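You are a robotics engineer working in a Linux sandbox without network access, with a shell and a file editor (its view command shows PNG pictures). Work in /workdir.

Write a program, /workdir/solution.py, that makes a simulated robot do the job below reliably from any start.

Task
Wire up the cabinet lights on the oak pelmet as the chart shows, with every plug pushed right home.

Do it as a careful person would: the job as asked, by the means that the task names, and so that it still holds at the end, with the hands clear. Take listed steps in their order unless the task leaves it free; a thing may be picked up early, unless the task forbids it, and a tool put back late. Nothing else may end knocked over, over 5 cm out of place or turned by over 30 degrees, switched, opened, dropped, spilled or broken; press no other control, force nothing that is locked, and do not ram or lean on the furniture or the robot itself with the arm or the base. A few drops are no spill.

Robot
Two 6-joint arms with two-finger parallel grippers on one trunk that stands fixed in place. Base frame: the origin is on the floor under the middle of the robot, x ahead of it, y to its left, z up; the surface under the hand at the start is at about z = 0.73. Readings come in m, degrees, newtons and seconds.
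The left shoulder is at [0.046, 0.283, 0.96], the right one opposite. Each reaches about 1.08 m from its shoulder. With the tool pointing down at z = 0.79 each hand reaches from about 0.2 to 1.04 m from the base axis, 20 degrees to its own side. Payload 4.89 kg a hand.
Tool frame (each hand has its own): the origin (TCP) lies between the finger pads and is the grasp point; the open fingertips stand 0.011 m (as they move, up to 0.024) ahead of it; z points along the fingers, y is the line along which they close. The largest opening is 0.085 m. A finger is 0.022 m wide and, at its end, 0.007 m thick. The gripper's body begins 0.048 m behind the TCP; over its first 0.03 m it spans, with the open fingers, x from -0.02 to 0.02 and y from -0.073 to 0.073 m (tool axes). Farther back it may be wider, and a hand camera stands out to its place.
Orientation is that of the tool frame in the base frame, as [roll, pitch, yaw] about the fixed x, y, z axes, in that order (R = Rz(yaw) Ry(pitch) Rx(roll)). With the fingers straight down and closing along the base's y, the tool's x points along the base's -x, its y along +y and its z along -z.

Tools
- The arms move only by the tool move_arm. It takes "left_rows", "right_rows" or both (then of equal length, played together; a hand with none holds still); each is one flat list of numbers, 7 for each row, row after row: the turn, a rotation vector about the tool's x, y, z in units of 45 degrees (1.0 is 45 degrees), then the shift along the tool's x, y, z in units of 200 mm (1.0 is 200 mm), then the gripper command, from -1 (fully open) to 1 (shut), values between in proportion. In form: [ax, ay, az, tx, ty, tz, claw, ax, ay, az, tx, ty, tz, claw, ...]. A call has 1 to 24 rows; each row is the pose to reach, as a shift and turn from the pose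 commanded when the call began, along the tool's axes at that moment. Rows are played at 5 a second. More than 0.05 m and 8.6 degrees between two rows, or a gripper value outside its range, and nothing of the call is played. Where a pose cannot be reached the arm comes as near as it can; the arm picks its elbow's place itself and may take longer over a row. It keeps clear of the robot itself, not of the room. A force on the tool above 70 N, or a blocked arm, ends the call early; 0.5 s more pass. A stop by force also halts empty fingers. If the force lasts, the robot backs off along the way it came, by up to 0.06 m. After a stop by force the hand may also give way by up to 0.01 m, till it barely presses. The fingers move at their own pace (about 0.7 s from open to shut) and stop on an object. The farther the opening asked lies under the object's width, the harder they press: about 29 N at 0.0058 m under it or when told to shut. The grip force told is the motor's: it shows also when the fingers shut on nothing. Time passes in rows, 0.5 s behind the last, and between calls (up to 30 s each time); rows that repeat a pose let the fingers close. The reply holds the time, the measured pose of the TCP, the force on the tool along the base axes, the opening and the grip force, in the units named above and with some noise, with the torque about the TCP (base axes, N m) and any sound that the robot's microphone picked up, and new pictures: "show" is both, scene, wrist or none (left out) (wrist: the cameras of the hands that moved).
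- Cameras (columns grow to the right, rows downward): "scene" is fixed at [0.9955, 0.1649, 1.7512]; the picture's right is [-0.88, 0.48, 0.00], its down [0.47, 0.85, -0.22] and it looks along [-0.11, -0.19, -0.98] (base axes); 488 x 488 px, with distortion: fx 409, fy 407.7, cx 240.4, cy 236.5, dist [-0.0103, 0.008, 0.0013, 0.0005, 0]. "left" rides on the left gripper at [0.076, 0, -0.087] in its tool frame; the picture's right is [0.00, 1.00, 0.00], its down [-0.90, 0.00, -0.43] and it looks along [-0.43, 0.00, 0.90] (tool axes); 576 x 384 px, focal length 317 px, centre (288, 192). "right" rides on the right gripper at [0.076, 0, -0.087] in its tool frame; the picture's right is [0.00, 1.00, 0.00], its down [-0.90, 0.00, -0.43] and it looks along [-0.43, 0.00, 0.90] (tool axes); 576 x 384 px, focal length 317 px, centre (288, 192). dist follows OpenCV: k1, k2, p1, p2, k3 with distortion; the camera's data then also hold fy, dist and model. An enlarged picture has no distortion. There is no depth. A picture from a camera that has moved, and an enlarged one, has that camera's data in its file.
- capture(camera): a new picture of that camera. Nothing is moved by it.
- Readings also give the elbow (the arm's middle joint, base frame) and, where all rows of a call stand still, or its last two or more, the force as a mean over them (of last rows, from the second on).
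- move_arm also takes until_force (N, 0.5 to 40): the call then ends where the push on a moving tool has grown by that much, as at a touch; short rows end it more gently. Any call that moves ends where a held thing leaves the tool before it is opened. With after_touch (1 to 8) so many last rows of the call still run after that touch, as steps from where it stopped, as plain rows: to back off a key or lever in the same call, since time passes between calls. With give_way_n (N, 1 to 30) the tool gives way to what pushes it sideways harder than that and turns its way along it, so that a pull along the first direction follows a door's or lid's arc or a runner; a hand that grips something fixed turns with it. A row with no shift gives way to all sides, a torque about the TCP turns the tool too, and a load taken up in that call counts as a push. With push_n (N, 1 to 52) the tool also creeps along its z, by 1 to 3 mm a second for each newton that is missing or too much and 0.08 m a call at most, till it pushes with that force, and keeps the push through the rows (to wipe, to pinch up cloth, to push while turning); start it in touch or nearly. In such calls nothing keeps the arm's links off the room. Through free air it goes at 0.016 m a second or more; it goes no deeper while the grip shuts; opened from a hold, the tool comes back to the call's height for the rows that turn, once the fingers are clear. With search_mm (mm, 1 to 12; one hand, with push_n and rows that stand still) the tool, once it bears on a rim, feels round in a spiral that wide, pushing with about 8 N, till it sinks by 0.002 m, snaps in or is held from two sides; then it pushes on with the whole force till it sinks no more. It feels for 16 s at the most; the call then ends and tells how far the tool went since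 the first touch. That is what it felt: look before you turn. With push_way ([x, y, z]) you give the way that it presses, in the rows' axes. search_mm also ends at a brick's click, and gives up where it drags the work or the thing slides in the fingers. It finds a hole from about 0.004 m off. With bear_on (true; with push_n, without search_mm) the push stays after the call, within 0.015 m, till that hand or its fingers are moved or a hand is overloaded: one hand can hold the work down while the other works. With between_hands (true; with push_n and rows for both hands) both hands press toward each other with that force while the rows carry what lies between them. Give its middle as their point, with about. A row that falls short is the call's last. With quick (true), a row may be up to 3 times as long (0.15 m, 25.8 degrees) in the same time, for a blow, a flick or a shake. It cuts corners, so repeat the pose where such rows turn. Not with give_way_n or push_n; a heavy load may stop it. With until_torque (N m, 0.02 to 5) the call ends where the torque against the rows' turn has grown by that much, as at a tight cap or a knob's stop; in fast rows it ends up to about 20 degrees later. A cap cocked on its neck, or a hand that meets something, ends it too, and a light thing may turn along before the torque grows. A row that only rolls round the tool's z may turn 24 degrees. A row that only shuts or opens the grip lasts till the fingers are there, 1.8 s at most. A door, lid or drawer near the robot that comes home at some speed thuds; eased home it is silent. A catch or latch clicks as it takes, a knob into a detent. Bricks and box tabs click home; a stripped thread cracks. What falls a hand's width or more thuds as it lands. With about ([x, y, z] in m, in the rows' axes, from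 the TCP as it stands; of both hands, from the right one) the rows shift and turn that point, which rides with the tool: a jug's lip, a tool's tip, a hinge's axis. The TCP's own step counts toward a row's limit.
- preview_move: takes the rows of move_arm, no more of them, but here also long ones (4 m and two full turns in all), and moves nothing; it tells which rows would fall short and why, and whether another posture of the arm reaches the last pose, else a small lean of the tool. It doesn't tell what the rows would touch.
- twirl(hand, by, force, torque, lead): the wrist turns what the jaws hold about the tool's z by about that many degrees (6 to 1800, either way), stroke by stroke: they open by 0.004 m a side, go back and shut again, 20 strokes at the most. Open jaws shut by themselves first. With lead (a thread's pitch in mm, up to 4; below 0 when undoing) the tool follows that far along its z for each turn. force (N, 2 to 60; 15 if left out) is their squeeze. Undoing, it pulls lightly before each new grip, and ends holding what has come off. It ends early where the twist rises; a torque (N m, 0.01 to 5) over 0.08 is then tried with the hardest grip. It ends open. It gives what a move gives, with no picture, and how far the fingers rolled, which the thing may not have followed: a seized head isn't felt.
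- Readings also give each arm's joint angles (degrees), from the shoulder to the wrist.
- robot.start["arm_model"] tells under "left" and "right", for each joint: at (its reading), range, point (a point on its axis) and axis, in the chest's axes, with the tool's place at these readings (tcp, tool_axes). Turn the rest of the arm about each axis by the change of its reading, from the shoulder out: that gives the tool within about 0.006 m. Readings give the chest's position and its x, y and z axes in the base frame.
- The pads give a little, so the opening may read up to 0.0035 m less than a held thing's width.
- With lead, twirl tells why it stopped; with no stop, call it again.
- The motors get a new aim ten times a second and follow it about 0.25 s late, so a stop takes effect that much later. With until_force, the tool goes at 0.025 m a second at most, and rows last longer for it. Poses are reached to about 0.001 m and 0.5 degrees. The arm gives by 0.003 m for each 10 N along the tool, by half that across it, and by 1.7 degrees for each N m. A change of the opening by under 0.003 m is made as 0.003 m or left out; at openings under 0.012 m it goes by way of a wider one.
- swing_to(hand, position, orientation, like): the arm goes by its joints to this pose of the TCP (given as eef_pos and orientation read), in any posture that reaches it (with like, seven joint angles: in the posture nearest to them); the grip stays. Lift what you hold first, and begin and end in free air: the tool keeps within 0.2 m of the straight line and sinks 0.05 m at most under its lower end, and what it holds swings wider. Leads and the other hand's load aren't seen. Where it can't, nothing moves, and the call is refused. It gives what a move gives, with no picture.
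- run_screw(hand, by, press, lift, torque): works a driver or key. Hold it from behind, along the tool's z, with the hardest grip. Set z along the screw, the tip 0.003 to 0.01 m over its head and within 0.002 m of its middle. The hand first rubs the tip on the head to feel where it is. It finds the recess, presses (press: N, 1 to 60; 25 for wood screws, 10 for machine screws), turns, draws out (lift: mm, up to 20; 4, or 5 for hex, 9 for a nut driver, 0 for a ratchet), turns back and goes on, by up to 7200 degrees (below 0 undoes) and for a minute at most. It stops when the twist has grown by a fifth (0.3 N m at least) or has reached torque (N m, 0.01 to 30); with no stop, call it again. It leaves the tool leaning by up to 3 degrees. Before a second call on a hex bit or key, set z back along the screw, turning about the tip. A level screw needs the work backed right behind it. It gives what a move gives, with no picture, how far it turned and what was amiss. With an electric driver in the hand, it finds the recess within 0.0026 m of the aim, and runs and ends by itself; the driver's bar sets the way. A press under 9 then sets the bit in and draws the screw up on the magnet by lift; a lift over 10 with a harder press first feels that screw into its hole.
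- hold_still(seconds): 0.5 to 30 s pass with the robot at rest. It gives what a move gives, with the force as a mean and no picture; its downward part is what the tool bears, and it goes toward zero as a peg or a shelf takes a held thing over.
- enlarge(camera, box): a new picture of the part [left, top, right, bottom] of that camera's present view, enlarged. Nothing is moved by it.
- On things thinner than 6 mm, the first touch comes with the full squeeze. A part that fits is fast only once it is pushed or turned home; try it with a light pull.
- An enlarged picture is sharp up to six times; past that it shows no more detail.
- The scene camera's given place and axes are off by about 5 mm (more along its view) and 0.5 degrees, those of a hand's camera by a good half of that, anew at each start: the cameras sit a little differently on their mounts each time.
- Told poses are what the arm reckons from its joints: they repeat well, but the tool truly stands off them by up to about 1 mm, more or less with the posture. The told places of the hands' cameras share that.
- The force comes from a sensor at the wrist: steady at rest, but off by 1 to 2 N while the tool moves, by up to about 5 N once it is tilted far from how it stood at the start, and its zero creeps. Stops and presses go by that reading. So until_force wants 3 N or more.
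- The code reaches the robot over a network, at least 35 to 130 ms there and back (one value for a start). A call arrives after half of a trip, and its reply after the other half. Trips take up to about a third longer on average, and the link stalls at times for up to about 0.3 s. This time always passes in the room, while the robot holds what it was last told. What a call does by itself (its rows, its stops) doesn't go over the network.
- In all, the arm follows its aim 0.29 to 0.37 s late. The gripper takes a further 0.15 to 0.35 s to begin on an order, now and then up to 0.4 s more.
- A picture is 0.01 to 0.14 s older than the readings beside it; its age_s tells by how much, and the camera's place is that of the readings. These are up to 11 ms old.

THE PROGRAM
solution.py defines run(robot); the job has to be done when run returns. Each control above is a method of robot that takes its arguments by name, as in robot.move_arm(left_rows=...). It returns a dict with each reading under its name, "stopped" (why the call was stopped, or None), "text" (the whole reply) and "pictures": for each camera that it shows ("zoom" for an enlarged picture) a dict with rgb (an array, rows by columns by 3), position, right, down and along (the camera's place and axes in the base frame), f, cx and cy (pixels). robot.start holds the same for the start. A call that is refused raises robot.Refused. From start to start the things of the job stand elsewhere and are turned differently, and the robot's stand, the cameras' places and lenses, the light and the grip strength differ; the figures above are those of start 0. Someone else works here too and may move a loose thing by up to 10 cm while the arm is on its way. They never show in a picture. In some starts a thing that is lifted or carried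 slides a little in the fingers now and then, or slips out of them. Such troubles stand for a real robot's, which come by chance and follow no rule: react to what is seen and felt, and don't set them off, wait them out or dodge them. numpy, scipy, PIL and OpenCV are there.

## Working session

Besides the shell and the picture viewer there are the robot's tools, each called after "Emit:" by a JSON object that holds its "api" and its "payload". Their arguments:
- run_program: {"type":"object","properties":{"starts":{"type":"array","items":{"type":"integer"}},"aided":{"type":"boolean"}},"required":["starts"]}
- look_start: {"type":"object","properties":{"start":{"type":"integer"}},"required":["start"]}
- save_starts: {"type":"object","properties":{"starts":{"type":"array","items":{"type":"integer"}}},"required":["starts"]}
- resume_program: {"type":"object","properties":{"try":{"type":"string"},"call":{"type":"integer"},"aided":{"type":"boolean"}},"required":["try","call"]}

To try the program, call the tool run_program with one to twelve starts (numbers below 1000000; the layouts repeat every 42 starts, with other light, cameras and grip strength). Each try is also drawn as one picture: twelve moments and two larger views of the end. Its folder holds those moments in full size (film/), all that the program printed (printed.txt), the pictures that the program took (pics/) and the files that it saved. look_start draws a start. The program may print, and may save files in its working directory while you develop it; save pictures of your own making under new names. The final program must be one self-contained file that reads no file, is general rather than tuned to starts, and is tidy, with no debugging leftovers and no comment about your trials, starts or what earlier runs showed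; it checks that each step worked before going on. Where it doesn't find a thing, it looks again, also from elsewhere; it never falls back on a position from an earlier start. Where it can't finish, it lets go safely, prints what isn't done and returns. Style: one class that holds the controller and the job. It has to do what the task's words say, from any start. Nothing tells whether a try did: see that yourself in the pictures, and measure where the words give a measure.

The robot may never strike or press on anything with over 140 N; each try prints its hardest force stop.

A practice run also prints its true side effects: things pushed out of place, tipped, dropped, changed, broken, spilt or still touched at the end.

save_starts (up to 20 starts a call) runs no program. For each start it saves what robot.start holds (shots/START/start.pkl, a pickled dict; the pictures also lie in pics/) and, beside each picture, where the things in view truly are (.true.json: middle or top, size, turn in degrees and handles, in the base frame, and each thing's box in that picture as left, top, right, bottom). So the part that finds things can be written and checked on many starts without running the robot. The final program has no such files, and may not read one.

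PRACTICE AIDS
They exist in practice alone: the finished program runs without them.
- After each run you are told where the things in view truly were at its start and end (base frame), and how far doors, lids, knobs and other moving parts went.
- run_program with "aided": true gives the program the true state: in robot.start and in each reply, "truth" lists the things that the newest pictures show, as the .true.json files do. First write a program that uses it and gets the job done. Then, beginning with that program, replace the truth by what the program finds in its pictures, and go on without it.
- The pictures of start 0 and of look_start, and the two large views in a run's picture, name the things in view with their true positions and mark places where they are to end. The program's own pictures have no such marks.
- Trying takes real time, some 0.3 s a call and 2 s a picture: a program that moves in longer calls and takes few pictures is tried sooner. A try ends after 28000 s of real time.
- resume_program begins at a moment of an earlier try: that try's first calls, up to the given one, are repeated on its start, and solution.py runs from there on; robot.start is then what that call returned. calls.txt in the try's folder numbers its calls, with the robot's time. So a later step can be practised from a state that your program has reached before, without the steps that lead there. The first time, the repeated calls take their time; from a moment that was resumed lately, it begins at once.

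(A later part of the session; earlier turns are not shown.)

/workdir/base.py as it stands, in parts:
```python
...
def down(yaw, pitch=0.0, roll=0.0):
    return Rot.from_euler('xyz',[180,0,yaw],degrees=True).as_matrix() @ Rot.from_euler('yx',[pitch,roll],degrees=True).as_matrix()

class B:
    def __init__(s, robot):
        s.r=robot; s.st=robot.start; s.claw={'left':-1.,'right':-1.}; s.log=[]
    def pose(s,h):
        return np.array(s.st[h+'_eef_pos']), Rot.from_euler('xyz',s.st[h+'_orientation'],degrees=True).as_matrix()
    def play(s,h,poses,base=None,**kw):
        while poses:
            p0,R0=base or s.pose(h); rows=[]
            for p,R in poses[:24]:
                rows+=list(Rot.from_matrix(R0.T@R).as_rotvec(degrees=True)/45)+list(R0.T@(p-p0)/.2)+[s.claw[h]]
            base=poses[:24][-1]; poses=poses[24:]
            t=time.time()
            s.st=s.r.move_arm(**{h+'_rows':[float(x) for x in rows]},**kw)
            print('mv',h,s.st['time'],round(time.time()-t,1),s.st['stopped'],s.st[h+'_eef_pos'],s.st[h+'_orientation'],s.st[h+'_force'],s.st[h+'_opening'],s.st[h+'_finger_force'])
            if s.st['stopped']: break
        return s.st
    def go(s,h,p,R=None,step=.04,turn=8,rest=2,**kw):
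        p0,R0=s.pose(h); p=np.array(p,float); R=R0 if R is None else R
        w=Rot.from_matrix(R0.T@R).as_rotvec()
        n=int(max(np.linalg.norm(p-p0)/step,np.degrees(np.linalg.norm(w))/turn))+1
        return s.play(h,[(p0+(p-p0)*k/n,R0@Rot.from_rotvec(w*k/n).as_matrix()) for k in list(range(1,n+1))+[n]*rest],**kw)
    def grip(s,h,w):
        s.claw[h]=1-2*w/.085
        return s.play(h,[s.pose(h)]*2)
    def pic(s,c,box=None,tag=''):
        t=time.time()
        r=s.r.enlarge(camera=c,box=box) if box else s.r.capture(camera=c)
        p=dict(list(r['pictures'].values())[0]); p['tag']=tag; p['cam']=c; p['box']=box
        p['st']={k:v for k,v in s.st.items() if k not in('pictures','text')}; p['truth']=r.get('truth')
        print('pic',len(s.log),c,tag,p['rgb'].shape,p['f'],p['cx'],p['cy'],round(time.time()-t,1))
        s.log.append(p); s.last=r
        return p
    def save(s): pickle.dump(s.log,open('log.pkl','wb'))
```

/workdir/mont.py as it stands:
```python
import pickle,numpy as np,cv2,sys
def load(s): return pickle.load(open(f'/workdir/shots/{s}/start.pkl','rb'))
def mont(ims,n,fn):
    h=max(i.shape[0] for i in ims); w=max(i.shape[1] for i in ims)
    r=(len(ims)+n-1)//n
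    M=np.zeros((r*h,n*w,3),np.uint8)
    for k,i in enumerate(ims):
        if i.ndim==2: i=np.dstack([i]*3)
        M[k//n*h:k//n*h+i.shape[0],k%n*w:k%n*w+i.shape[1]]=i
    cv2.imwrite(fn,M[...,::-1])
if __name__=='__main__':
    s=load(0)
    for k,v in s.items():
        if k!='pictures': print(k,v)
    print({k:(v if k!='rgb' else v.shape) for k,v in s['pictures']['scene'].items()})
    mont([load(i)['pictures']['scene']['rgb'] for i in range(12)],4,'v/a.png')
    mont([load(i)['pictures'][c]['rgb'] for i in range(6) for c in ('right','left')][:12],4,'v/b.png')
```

View /workdir/v/a.png

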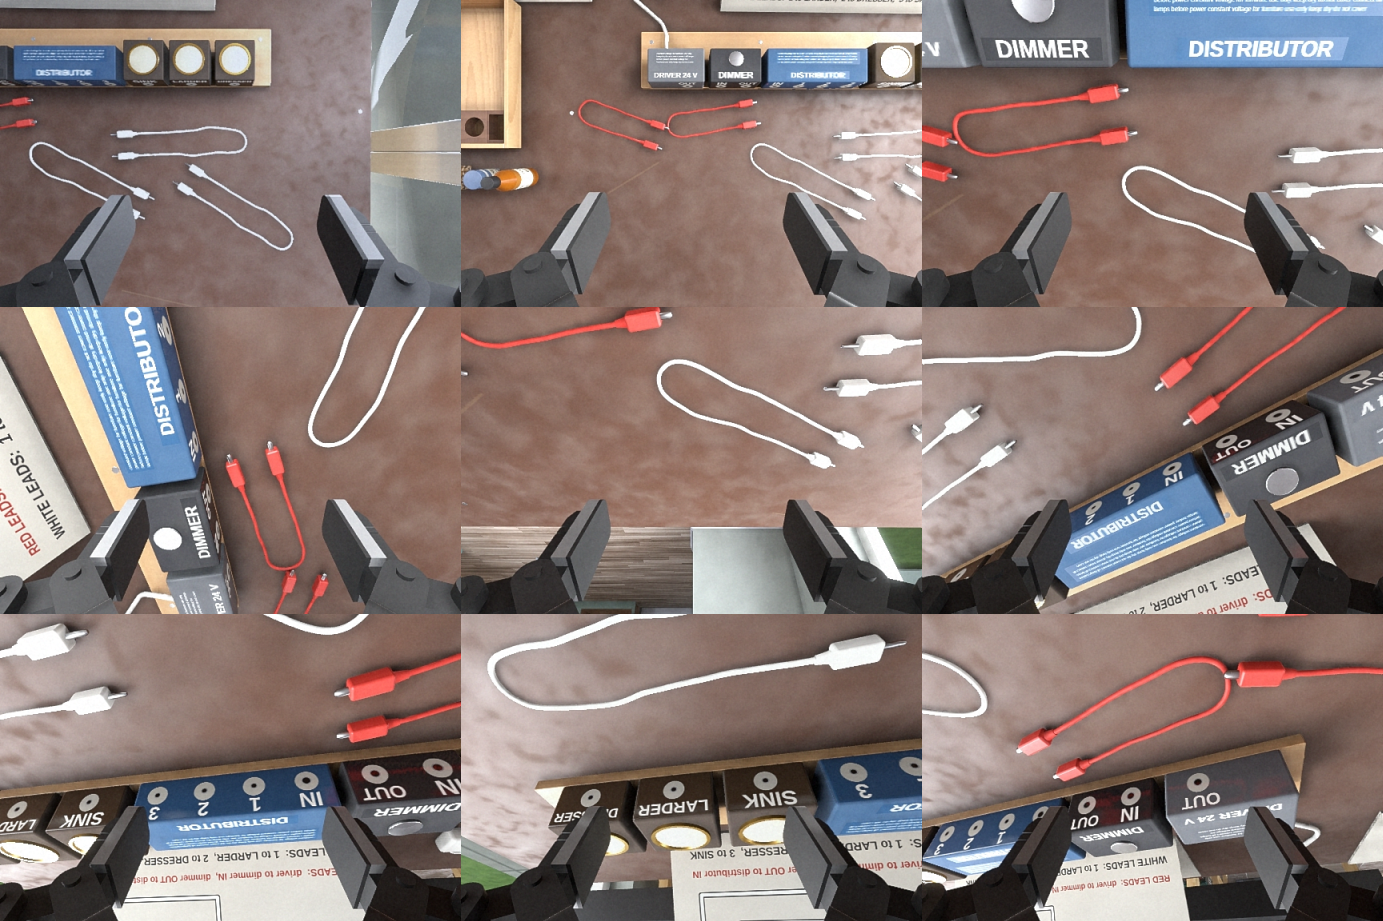

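```bash
cd /workdir; cat > vis.py <<'E'
import numpy as np, cv2
from scipy.spatial.transform import Rotation as Rot
from scipy.optimize import least_squares
from scipy import ndimage as ndi
UP=np.array([0,0,1.])
def unit(v): return v/np.linalg.norm(v,axis=-1,keepdims=True)
def view(p,mount=np.zeros(6)):
    A=Rot.from_matrix(np.array([p['right'],p['down'],p['along']]).T).as_matrix()
    return dict(rgb=p['rgb'],pos=np.array(p['position'])+A@mount[3:],axes=A@Rot.from_rotvec(mount[:3]).as_matrix(),f=p['f'],c=np.array([p['cx'],p['cy']])-.5)
def project(v,P):
    d=(P-v['pos'])@v['axes']
    return d[...,:2]/np.maximum(d[...,2:],1e-3)*v['f']+v['c']
def warp(v,P,im=None):
    q=project(v,P).astype(np.float32)
    return cv2.remap(v['rgb'] if im is None else im,q[...,0],q[...,1],cv2.INTER_LINEAR)
def rings(v,o,u,R=.009):
    res=.0005
    S,Z=np.meshgrid(np.arange(-.4,.4,res),np.arange(-.03,.03,res))
    P=o+S[...,None]*u+Z[...,None]*UP
    grey=v['rgb'].min(2).astype(np.float32)
    im=warp(v,P,grey)
    r=np.hypot(*np.mgrid[-23:24,-23:24])*res
    t=cv2.GaussianBlur(((r<R)&(r>.0028)).astype(np.float32),(0,0),1.2)
    sc=cv2.matchTemplate(im,t,cv2.TM_CCOEFF_NORMED)
    out=[]
    for i,j in np.argwhere((sc>.65)&(sc==ndi.maximum_filter(sc,31))):
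        c=P[i+23,j+23]; a=np.linspace(0,2*np.pi,48,endpoint=False); D=np.cos(a)[:,None]*u+np.sin(a)[:,None]*UP
        for _ in range(2):
            rr=np.arange(R-.0025,R+.0025,.00005)
            prof=warp(v,c+D[:,None]*rr[:,None],grey)
            e=rr[ndi.gaussian_filter1d(prof,6,axis=1,order=1).argmin(1)]
            M=np.c_[np.cos(a),np.sin(a),np.ones(48),np.cos(2*a),np.sin(2*a)]
            f=least_squares(lambda x:(M@x-e*1e3),[0,0,R*1e3,0,0],loss='cauchy',f_scale=.15)
            c=c+(f.x[0]*u+f.x[1]*UP)*1e-3
        out.append((c,sc[i,j],f.x[2],np.percentile(abs(f.fun),85)))
    return out
E
cat > a5.py <<'E'
from vis import *
import pickle
np.set_printoptions(suppress=True,linewidth=150)
L=pickle.load(open('runs/005_start3/log.pkl','rb'))
o=np.array([.567,-.095,.757]);u=np.array([0,1.,0])
obs=[]
for k,p in enumerate(L):
    if 'cal' not in p['tag']: continue
    v=view(p); r=rings(v,o,u)
    print(k,[(round(c[1]*1e3),round(c[2]*1e3),round(float(s),2),round(float(R),1),round(float(e),2)) for c,s,R,e in r])
    obs+=[(p,project(v,c),c) for c,s,R,e in r if e<.25]
obs.sort(key=lambda x:x[2][1]); y=np.array([x[2][1] for x in obs]); lab=np.r_[0,np.cumsum(np.diff(y)>.012)]
X0=np.array([np.mean([x[2] for x,l in zip(obs,lab) if l==k],0) for k in range(lab.max()+1)])
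def f(x):
    X=x[6:].reshape(-1,3)*1e-3
    return np.r_[np.concatenate([(project(view(p,x[:6]*1e-3),X[l])-q)/p['f']*1e3 for (p,q,c),l in zip(obs,lab)]),x[:6]/[8,8,8,5,5,5],(X-X0).ravel()*10]
r=least_squares(f,np.r_[np.zeros(6),X0.ravel()*1e3],loss='soft_l1')
print(r.x[:6].round(2),r.fun.std(),np.sqrt(np.diag(np.linalg.inv(r.jac.T@r.jac)))[:6].round(2));print(np.c_[r.x[6:].reshape(-1,3).round(1),np.bincount(lab)])
E
python3 a5.py
```

```text
2 []
3 []
4 []
5 []
6 [(-322, 749, 0.73, 10.3, 1.97), (-257, 749, 0.77, 10.5, 1.25), (-208, 750, 0.77, 10.4, 1.45), (-151, 750, 0.74, 10.4, 0.63), (-105, 751, 0.8, 10.3, 1.08), (-59, 751, 0.8, 10.1, 0.7)]
7 [(-206, 749, 0.71, 9.0, 0.86), (-151, 750, 0.69, 10.2, 0.3), (-105, 751, 0.77, 10.1, 0.19)]
8 []
9 []
10 []
11 []
12 [(-247, 776, 0.81, 8.4, 1.11), (-205, 777, 0.82, 8.8, 0.79), (-156, 777, 0.7, 8.7, 0.68)]
13 [(-205, 777, 0.82, 8.8, 0.24), (-156, 777, 0.7, 8.6, 0.28)]
14 [(-312, 764, 0.87, 9.4, 0.33), (-250, 764, 0.91, 9.5, 0.22), (-205, 764, 0.92, 9.5, 0.31), (-152, 764, 0.91, 9.5, 0.34), (-109, 764, 0.93, 9.5, 0.37), (-66, 764, 0.92, 9.3, 0.38), (120, 764, 0.91, 9.2, 0.94)]
15 [(-205, 764, 0.92, 9.4, 0.08), (-152, 764, 0.91, 9.4, 0.06), (-109, 764, 0.92, 9.4, 0.06)]
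16 [(-251, 761, 0.9, 9.6, 0.14), (-205, 761, 0.91, 9.5, 0.14), (-151, 761, 0.89, 9.6, 0.19), (-107, 761, 0.92, 9.5, 0.17), (-64, 761, 0.92, 9.5, 0.19), (-20, 761, 0.93, 9.5, 0.17), (48, 761, 0.93, 9.5, 0.23), (125, 761, 0.95, 9.5, 0.19)]
17 [(-151, 761, 0.89, 9.6, 0.05), (-107, 761, 0.92, 9.5, 0.06), (-64, 761, 0.92, 9.5, 0.07), (-20, 761, 0.91, 9.5, 0.06)]
18 [(-151, 761, 0.86, 9.6, 0.14), (-107, 761, 0.92, 9.6, 0.17), (-63, 761, 0.92, 9.6, 0.17), (-19, 761, 0.92, 9.5, 0.19), (49, 761, 0.93, 9.5, 0.19), (127, 761, 0.94, 9.5, 0.21), (205, 761, 0.95, 9.5, 0.2)]
19 [(-63, 761, 0.91, 9.5, 0.05), (-19, 761, 0.91, 9.5, 0.05), (49, 761, 0.92, 9.5, 0.05)]
20 [(-61, 760, 0.76, 8.0, 1.39), (-19, 761, 0.92, 9.6, 0.15), (50, 761, 0.93, 9.6, 0.14), (128, 761, 0.93, 9.5, 0.15), (206, 761, 0.91, 9.5, 0.14)]
21 [(50, 761, 0.92, 9.5, 0.06), (128, 761, 0.92, 9.5, 0.06), (206, 761, 0.92, 9.5, 0.09)]
22 [(-313, 761, 0.84, 9.5, 0.16), (-251, 761, 0.91, 9.6, 0.17), (-205, 761, 0.92, 9.5, 0.14), (-152, 761, 0.9, 9.5, 0.2), (-65, 761, 0.93, 9.5, 0.21), (-108, 761, 0.92, 9.5, 0.24), (-22, 761, 0.94, 9.5, 0.21)]
23 [(-251, 761, 0.89, 9.6, 0.05), (-205, 761, 0.9, 9.5, 0.05), (-152, 761, 0.89, 9.5, 0.07), (-108, 761, 0.91, 9.5, 0.08)]
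24 [(-153, 760, 0.72, 8.1, 1.16), (-314, 761, 0.86, 9.4, 0.17), (-253, 761, 0.92, 9.5, 0.15), (-208, 761, 0.92, 9.5, 0.22), (-112, 761, 0.94, 9.5, 0.28), (-69, 761, 0.93, 9.5, 0.31), (-26, 761, 0.94, 9.5, 0.39)]
25 [(-314, 761, 0.83, 9.4, 0.04), (-253, 761, 0.9, 9.5, 0.06)]
[ 0.77 -5.49  0.71 -2.09  1.75 -0.86] 0.36977986501289356 [5.79 1.64 0.99 0.41 1.4  0.37]
[[ 564.6 -310.4  760.6    3. ]
 [ 565.3 -248.2  761.     6. ]
 [ 565.6 -201.9  761.2    6. ]
 [ 565.6 -148.1  761.3    6. ]
 [ 565.7 -103.9  761.3    7. ]
 [ 565.7  -59.9  761.4    5. ]
 [ 565.8  -16.   761.4    6. ]
 [ 565.6   53.1  761.3    5. ]
 [ 565.8  132.   761.3    4. ]
 [ 565.8  210.9  761.5    3. ]]
```

```bash
cd /workdir; python3 - <<'E'
s=open('base.py').read()
s=s.replace("class B:","LOG=open('out.txt','w')\nimport builtins\ndef print(*a): builtins.print(*a,file=LOG,flush=True)\nclass B:")
s=s.replace("s.st[h+'_finger_force'])","s.st[h+'_finger_force'],s.st[h+'_wrist_torque'],[l for l in s.st['text'].split('\\n') if not l.startswith(('left_','right_','chest','time','stop','hardest','left joints','right joints'))])")
open('base.py','w').write(s)
E
cat > e3.py <<'E'
def run(robot):
    b=B(robot); h='right'
    def obs(tag): b.pic('scene',[40,150,300,410],tag)
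    def plug(c,yaw,sy,front,pin,off=(0,0),search=False):
        d=np.array([np.cos(np.radians(yaw)),np.sin(np.radians(yaw)),0]); g=np.array([*c,zt+.001])+d*(front-.017)
        b.claw[h]=1-2*.03/.085
        b.go(h,g+[0,0,.09],down(yaw)); b.go(h,g,step=.02)
        b.pic(h,[216,200,360,296],'pre'); b.grip(h,0); b.pic(h,[216,180,360,276],'held')
        b.go(h,g+[0,0,.06],step=.015); obs('lift')
        S=np.array([.5657+.017,sy+off[0],.7615+off[1]+g[2]-.736])
        b.go(h,S+[.03,0,.03],down(180),step=.015); obs('turn')
        b.go(h,S+[pin+.003,0,0],down(180),step=.015); b.pic(h,[216,180,360,276],'held2')
        if search:
            b.play(h,[b.pose(h)]*3,push_n=25,search_mm=4,push_way=[1,0,0])
        else:
          for k in range(14):
            b.go(h,S+[pin+.001-k*.0015,0,0],down(180),rest=2)
            if b.st[h+'_force'][0]>28: break
        b.pic(h,[216,180,360,276],'in'); obs('in')
        b.grip(h,.026); b.go(h,b.pose(h)[0]+[0,0,.08],step=.02); obs('out')
    try:
        b.go('left',[.6,.45,1.1],down(180))
        b.claw[h]=1-2*.012/.085
        b.go(h,[.75,-.25,.765],down(180)); b.go(h,[.75,-.25,.745],step=.002,until_force=3); b.play(h,[b.pose(h)]*3)
        zt=b.pose(h)[0][2]
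        plug((.634,-.19),100,-.148,.013,.010)
        b.go(h,[.62,-.17,.86],down(100)); b.pic(h,tag='after')
        plug((.655,-.002),272,-.104,.011,.014,off=(.0015,0.0015),search=True)
        b.go(h,[.63,-.12,.86],down(270)); b.pic(h,tag='after')
        plug((.724,.136),238,-.06,.011,.014)
        b.go(h,[.60,-.10,.83],down(270)); b.pic(h,tag='after')
    finally: b.save()
E
cat base.py e3.py > solution.py
```

```text
(no output)
```

Emit:
{"api": "run_program", "payload": {"starts": [3], "aided": true}}

```text
start 3: the program ran to its end; ended at 98 s after 70 calls; force stops 0; side effects: none; picture: runs/006_start3/film.png
truly, at the start (base frame, m): red supply lead middle [0.624, -0.463, 0.733]; red supply plug middle [0.674, -0.382, 0.736], turned 81.0 degrees; red supply plug middle [0.635, -0.368, 0.736], turned -104.0 degrees; red supply lead middle [0.629, -0.286, 0.733]; red supply plug middle [0.634, -0.19, 0.736], turned 110.0 degrees; red supply plug middle [0.593, -0.197, 0.736], turned 84.0 degrees; white lamp lead middle [0.73, -0.095, 0.732]; white lamp plug middle [0.808, 0.015, 0.736], turned 73.0 degrees; white lamp plug middle [0.77, 0.034, 0.736], turned 63.0 degrees; white lamp lead middle [0.813, 0.236, 0.732]; white lamp plug middle [0.759, 0.113, 0.736], turned 63.0 degrees; white lamp plug middle [0.724, 0.136, 0.736], turned 59.0 degrees; white lamp lead middle [0.67, 0.132, 0.732]; white lamp plug middle [0.697, 0.0, 0.736], turned 99.0 degrees; white lamp plug middle [0.655, -0.002, 0.736], turned 94.0 degrees; oak oil bottle middle [0.737, -0.623, 0.783], turned 90.0 degrees
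truly, at the end (base frame, m): red supply lead middle [0.624, -0.463, 0.733]; red supply plug middle [0.674, -0.382, 0.736], turned 81.0 degrees; red supply plug middle [0.635, -0.368, 0.736], turned -2.0 degrees; red supply lead middle [0.681, -0.17, 0.737]; red supply plug middle [0.586, -0.148, 0.757], turned -2.0 degrees; red supply plug middle [0.593, -0.186, 0.736], turned -115.0 degrees; white lamp lead middle [0.73, -0.095, 0.732]; white lamp plug middle [0.808, 0.015, 0.736], turned 73.0 degrees; white lamp plug middle [0.77, 0.034, 0.736], turned 63.0 degrees; white lamp lead middle [0.655, 0.086, 0.734]; white lamp plug middle [0.817, 0.077, 0.736], turned 159.0 degrees; white lamp plug middle [0.602, -0.076, 0.737], turned 56.0 degrees; white lamp lead middle [0.646, 0.024, 0.736]; white lamp plug middle [0.728, -0.024, 0.736], turned 42.0 degrees; white lamp plug middle [0.58, -0.104, 0.76], turned 21.0 degrees; wiring chart middle [0.318, -0.035, 0.863], turned 89.0 degrees
```

```bash
cd /workdir; D=$(ls -d runs/*|tail -1); grep -v ^pic $D/out.txt | cut -c9- | sed 's/None//; s/, / /g' | cut -c1-420; python3 -c "
from mont import *
L=pickle.load(open('$D/log.pkl','rb'))
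mont([cv2.resize(p['rgb'],None,fx=.6,fy=.6,interpolation=cv2.INTER_AREA) for p in L if p['cam']!='scene'],5,'v/a.png')
mont([p['rgb'][:300] for p in L if p['cam']=='scene' and p['tag']!='in'],3,'v/b.png')
"
```

```text
2.3 1.4  [0.6001 0.4501 1.0999] [-179.9 0.1 180.0] [0.3 -0.2 0.2] 0.0853 0.1 [0.05 0.03 0.01] []
 5.0 1.6  [0.75 -0.2495 0.7645] [-180.0 0.1 180.0] [0.3 -0.7 0.7] 0.0119 0.1 [0.09 0.02 0.01] []
 7.1 1.3 stopped in row 7 (right hand): the force on the tool changed by as much as was asked; the commanded pose now lies on the row's line as far along as the tool got [0.7496 -0.2505 0.7552] [-180.0 0.1 179.9] [0.4 0.3 1.1] 0.0119 0.0 [-0.04 0.04 0.0] []
 8.4 1.2  [0.7496 -0.2505 0.7552] [-180.0 0.1 179.9] [0.1 0.4 0.5] 0.0119 0.2 [-0.06 0.0 0.01] []
 11.5 1.9  [0.6353 -0.1939 0.8467] [-179.9 0.3 100.2] [0.3 -0.1 -0.1] 0.0299 0.1 [0.01 0.02 0.0] []
 13.6 1.3  [0.6349 -0.1936 0.7556] [-179.8 0.2 100.2] [0.0 0.2 0.5] 0.0299 0.0 [-0.03 -0.01 0.01] []
 15.4 1.5  [0.6349 -0.1936 0.7556] [-179.8 0.3 100.2] [0.2 0.4 0.8] 0.0122 30.5 [-0.06 0.01 0.0] []
 17.6 3.3  [0.6345 -0.1941 0.8164] [-179.8 0.2 100.2] [0.1 0.4 -0.2] 0.0122 30.7 [-0.04 0.0 0.0] []
 20.9 5.5  [0.613 -0.1479 0.812] [180.0 0.2 179.9] [0.0 0.0 0.4] 0.0122 30.7 [0.01 -0.02 0.0] []
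 22.7 2.5  [0.595 -0.1482 0.7819] [179.8 -0.3 179.8] [0.6 -0.3 0.3] 0.0122 30.5 [0.05 0.08 0.0] []
 24.1 1.4  [0.5941 -0.1477 0.7817] [-180.0 0.2 -179.7] [0.5 0.2 0.2] 0.0122 30.8 [-0.03 0.06 0.0] []
 25.4 1.4  [0.5925 -0.1484 0.7818] [180.0 0.2 179.8] [0.5 0.1 -0.1] 0.0122 30.3 [-0.02 0.06 0.02] []
 26.7 1.6  [0.5912 -0.1479 0.7818] [179.8 -0.1 179.9] [3.4 -0.4 -0.8] 0.0122 30.7 [-0.07 0.02 0.03] []
 28.0 2.2  [0.5908 -0.1477 0.7815] [-179.7 0.2 -179.7] [8.8 0.5 -2.5] 0.0122 30.9 [-0.01 -0.16 -0.02] []
 29.3 1.6  [0.5905 -0.1479 0.7813] [-180.0 0.8 179.7] [16.0 0.8 -4.2] 0.0122 30.5 [0.04 -0.32 -0.05] []
 30.6 1.8  [0.5902 -0.1478 0.7818] [179.9 0.6 180.0] [29.1 2.9 -8.1] 0.0122 31.1 [0.03 -0.59 -0.09] []
 33.2 2.7  [0.5895 -0.1478 0.781] [179.9 0.6 180.0] [0.0 -0.1 0.5] 0.0263 0.1 [0.01 -0.03 0.0] []
 35.1 1.4  [0.5827 -0.148 0.862] [179.8 -1.0 180.0] [-0.1 0.1 0.1] 0.0263 0.0 [-0.02 -0.02 -0.01] []
 38.5 1.9  [0.6209 -0.1705 0.8597] [-179.8 -0.2 100.3] [0.3 0.1 -0.1] 0.0263 0.1 [-0.03 0.02 0.0] []
 44.2 3.1  [0.655 0.0045 0.8453] [-179.8 -0.1 -88.0] [0.3 -0.7 0.6] 0.0302 0.0 [0.11 0.03 0.01] []
 46.3 1.5  [0.6545 0.0034 0.7563] [180.0 -0.2 -88.1] [0.4 -0.2 0.5] 0.0302 0.1 [0.04 0.04 0.01] []
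 48.1 1.5  [0.6545 0.0033 0.7564] [180.0 -0.2 -88.1] [0.2 -0.5 0.2] 0.0122 31.1 [0.08 0.02 0.0] []
 50.1 3.2  [0.6547 0.0039 0.8168] [180.0 -0.2 -88.1] [0.5 0.5 -0.9] 0.0122 31.1 [-0.07 0.07 -0.02] []
 53.7 7.5  [0.6128 -0.1017 0.813] [-179.8 0.0 -179.8] [0.3 0.2 0.1] 0.0122 30.6 [-0.02 0.04 0.02] []
 55.6 3.2  [0.5995 -0.1034 0.7826] [179.8 0.2 179.7] [0.4 0.0 0.4] 0.0122 31.1 [0.01 0.04 0.01] []
 61.1 10.6 stopped in row 3 (right hand): it sank and bears again or is held from two sides; the commanded pose is now the measured one [0.584 -0.1042 0.7811] [179.6 4.4 179.7] [1.3 0.8 -0.6] 0.0122 30.8 [0.01 0.16 0.01] ['the right tool went since the first touch: [-0.0119 -0.0013 -0.0018]']
 62.9 1.5  [0.584 -0.1042 0.7811] [179.6 4.4 179.7] [0.9 0.0 0.3] 0.0263 0.1 [0.01 0.12 0.0] []
 64.8 1.1  [0.5835 -0.1043 0.8621] [179.6 4.4 179.7] [0.4 0.1 -0.6] 0.0263 0.1 [-0.02 0.03 -0.02] []
 68.4 1.8  [0.63 -0.12 0.8599] [-179.8 -0.2 -89.9] [0.2 0.2 0.4] 0.0263 0.3 [-0.03 0.03 0.0] []
 71.0 1.4  [0.7268 0.1413 0.8469] [179.8 0.0 -122.2] [0.2 -0.1 0.3] 0.0302 0.1 [0.02 0.02 -0.01] []
 73.2 1.1  [0.7276 0.1409 0.7559] [179.8 0.1 -122.1] [0.5 -0.6 0.3] 0.0302 0.1 [0.07 0.05 0.01] []
 75.0 1.5  [0.7276 0.1409 0.7559] [179.8 0.1 -122.2] [0.6 -0.4 0.5] 0.0122 30.7 [0.05 0.07 0.01] []
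 77.2 3.7  [0.7274 0.1411 0.8162] [179.8 0.1 -122.2] [0.5 -0.1 -0.3] 0.0122 30.8 [0.01 0.05 -0.01] []
 81.6 9.2  [0.613 -0.0597 0.8117] [-179.7 0.1 -179.9] [-0.1 0.2 -0.1] 0.0122 30.7 [-0.02 -0.03 0.0] []
 83.5 3.1  [0.5997 -0.0604 0.7812] [179.6 -0.1 -179.8] [0.5 0.1 0.7] 0.0122 31.1 [-0.01 0.06 0.0] []
 84.9 2.0  [0.598 -0.0596 0.7821] [-179.7 0.2 179.7] [0.4 0.0 -0.4] 0.0122 30.8 [0.02 0.06 -0.01] []
 86.2 1.8  [0.5967 -0.0602 0.7819] [179.6 0.0 -179.8] [3.3 -0.3 0.1] 0.0122 31.1 [0.06 0.05 0.0] []
 87.5 1.4  [0.5966 -0.0601 0.782] [180.0 0.2 -179.9] [7.9 0.9 -1.9] 0.0122 30.7 [0.04 -0.03 -0.03] []
 88.8 1.7  [0.5964 -0.0602 0.7824] [-179.9 0.8 179.9] [18.2 0.2 -1.8] 0.0122 31.0 [0.0 -0.23 0.0] []
 90.1 1.8  [0.5965 -0.0603 0.7823] [-179.9 0.6 179.7] [29.2 -0.7 -2.8] 0.0122 30.7 [-0.01 -0.49 0.02] []
 92.2 2.5  [0.5966 -0.0603 0.7822] [-179.8 0.6 179.8] [0.9 0.0 -0.1] 0.0263 0.0 [0.0 0.12 0.0] []
 94.1 1.1  [0.5879 -0.06 0.8611] [-179.9 -1.0 179.8] [0.6 0.0 -0.3] 0.0263 0.1 [0.01 0.08 -0.01] []
 97.8 2.1  [0.6004 -0.1002 0.8296] [179.8 0.0 -89.8] [0.3 0.0 -0.2] 0.0263 0.0 [-0.01 0.04 -0.01] []
```

View /workdir/v/a.png

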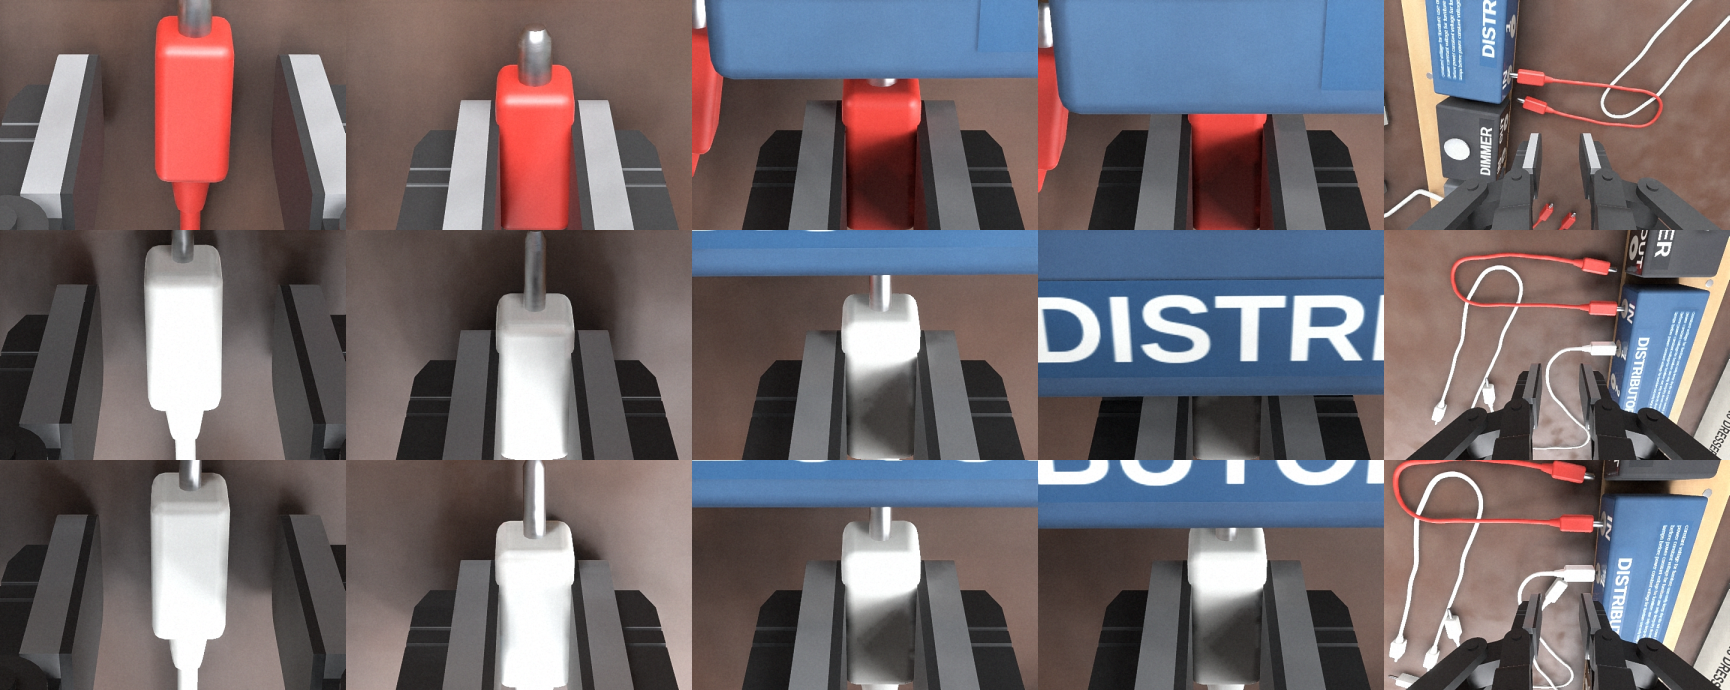

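View /workdir/v/b.png

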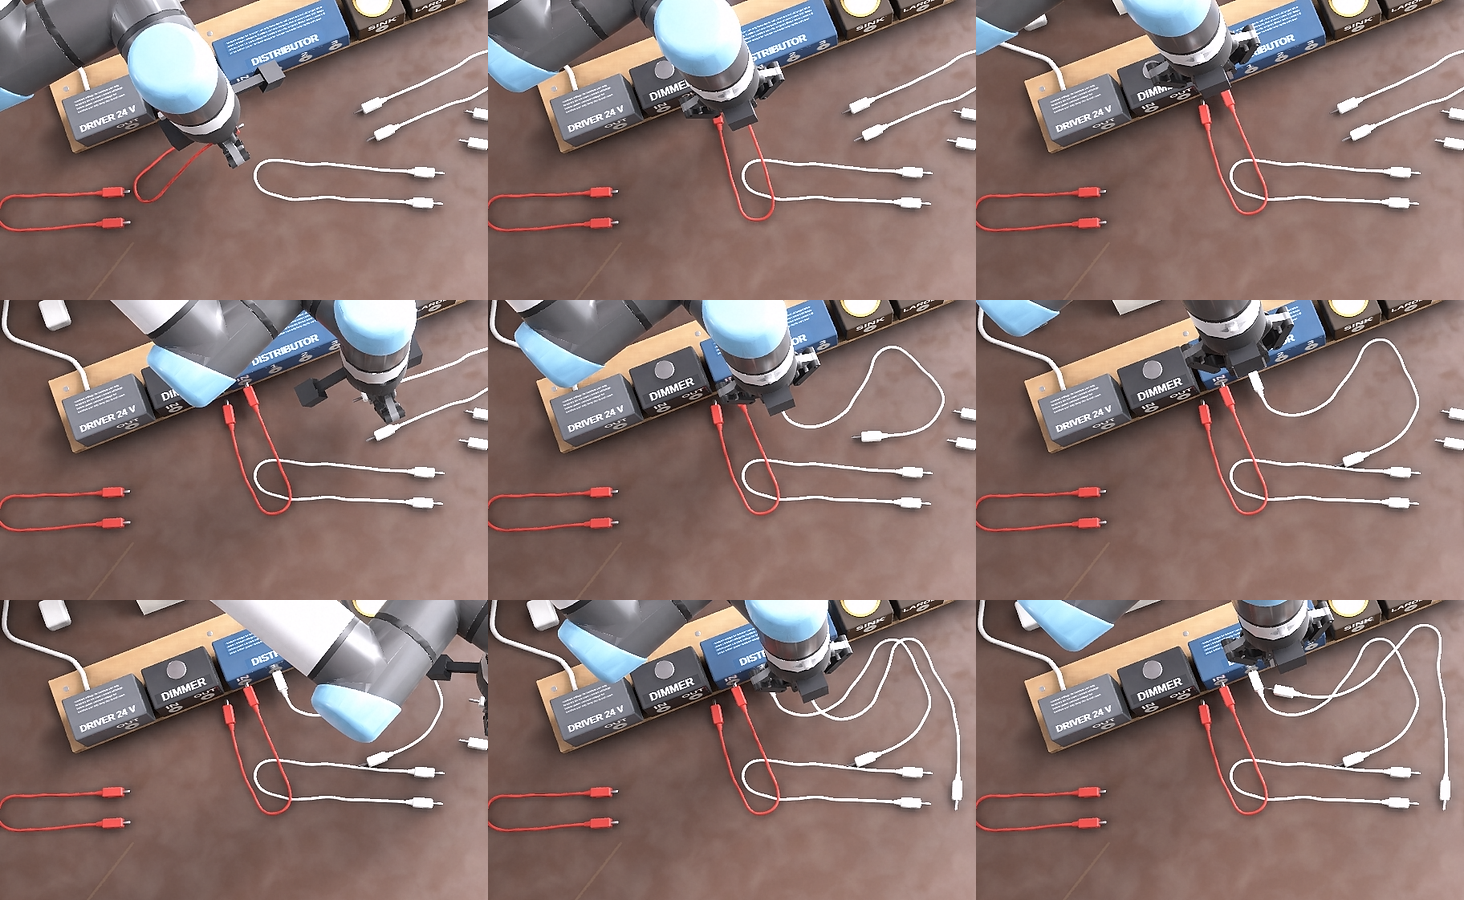

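```bash
cd /workdir
cat > a6.py <<'E'
from vis import *
from mont import *
import json
L=pickle.load(open('runs/005_start3/log.pkl','rb'))
m=np.array([0.77,-5.49,0.71,-2.09,1.75,-0.86])*1e-3
ims=[]
for k,y0 in ((24,-.38),(20,.0)):
    Y,Z=np.meshgrid(np.arange(y0,y0+.28,.0004),np.arange(.81,.725,-.0004))
    im=warp(view(L[k],m),np.stack([Y*0+.5657,Y,Z+.0014],-1)); im[::25,::8]=(0,255,0); ims.append(im)
L=pickle.load(open('runs/006_start3/log.pkl','rb'))
A=[p for p in L if p['tag']=='after']
L2=pickle.load(open('runs/005_start3/log.pkl','rb'))
for p,c in ((L2[17],(.593,-.197)),(L2[3],(.634,-.19)),(L2[19],(.655,-.002)),(L2[7],(.634,-.19))):
    pass
P=[p for p in L if p['tag']=='pre']+[p for p in L if p['tag']=='held']
row=[]
for p in (P[0],P[3],P[1],P[4]):
    R=Rot.from_euler('xyz',p['st']['right_orientation'],degrees=True).as_matrix(); c=np.array(p['st']['right_eef_pos']); c[2]=.7372
    X,Y=np.meshgrid(np.arange(-.03,.04,.0001),np.arange(-.01,.011,.0001))
    im=warp(view(p,m),c+X[...,None]*R[:,0]+Y[...,None]*R[:,1]); im[::10,::50]=(0,255,0);im[::50,::10]=(0,255,0); ims.append(im)
mont(ims,2,'v/a.png')
from collections import Counter
C=Counter()
for i in range(42):
    T=json.load(open(f'shots/{i}/pics/000_scene.true.json'))['things']
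    for k,t in enumerate(T):
        if 'lead' in t['name']:
            c=(np.array(T[k+1]['centre'])+T[k+2]['centre'])/2
            C[t['name'][0],round(float(np.sort(np.linalg.norm(t['corners']-c,axis=1))[-2:].mean()),2)]+=1
print(sorted(C.items()))
E
python3 a6.py
```

```text
[(('r', 0.13), 1), (('r', 0.14), 1), (('r', 0.15), 82), (('w', 0.17), 1), (('w', 0.18), 2), (('w', 0.22), 10), (('w', 0.23), 113)]
```

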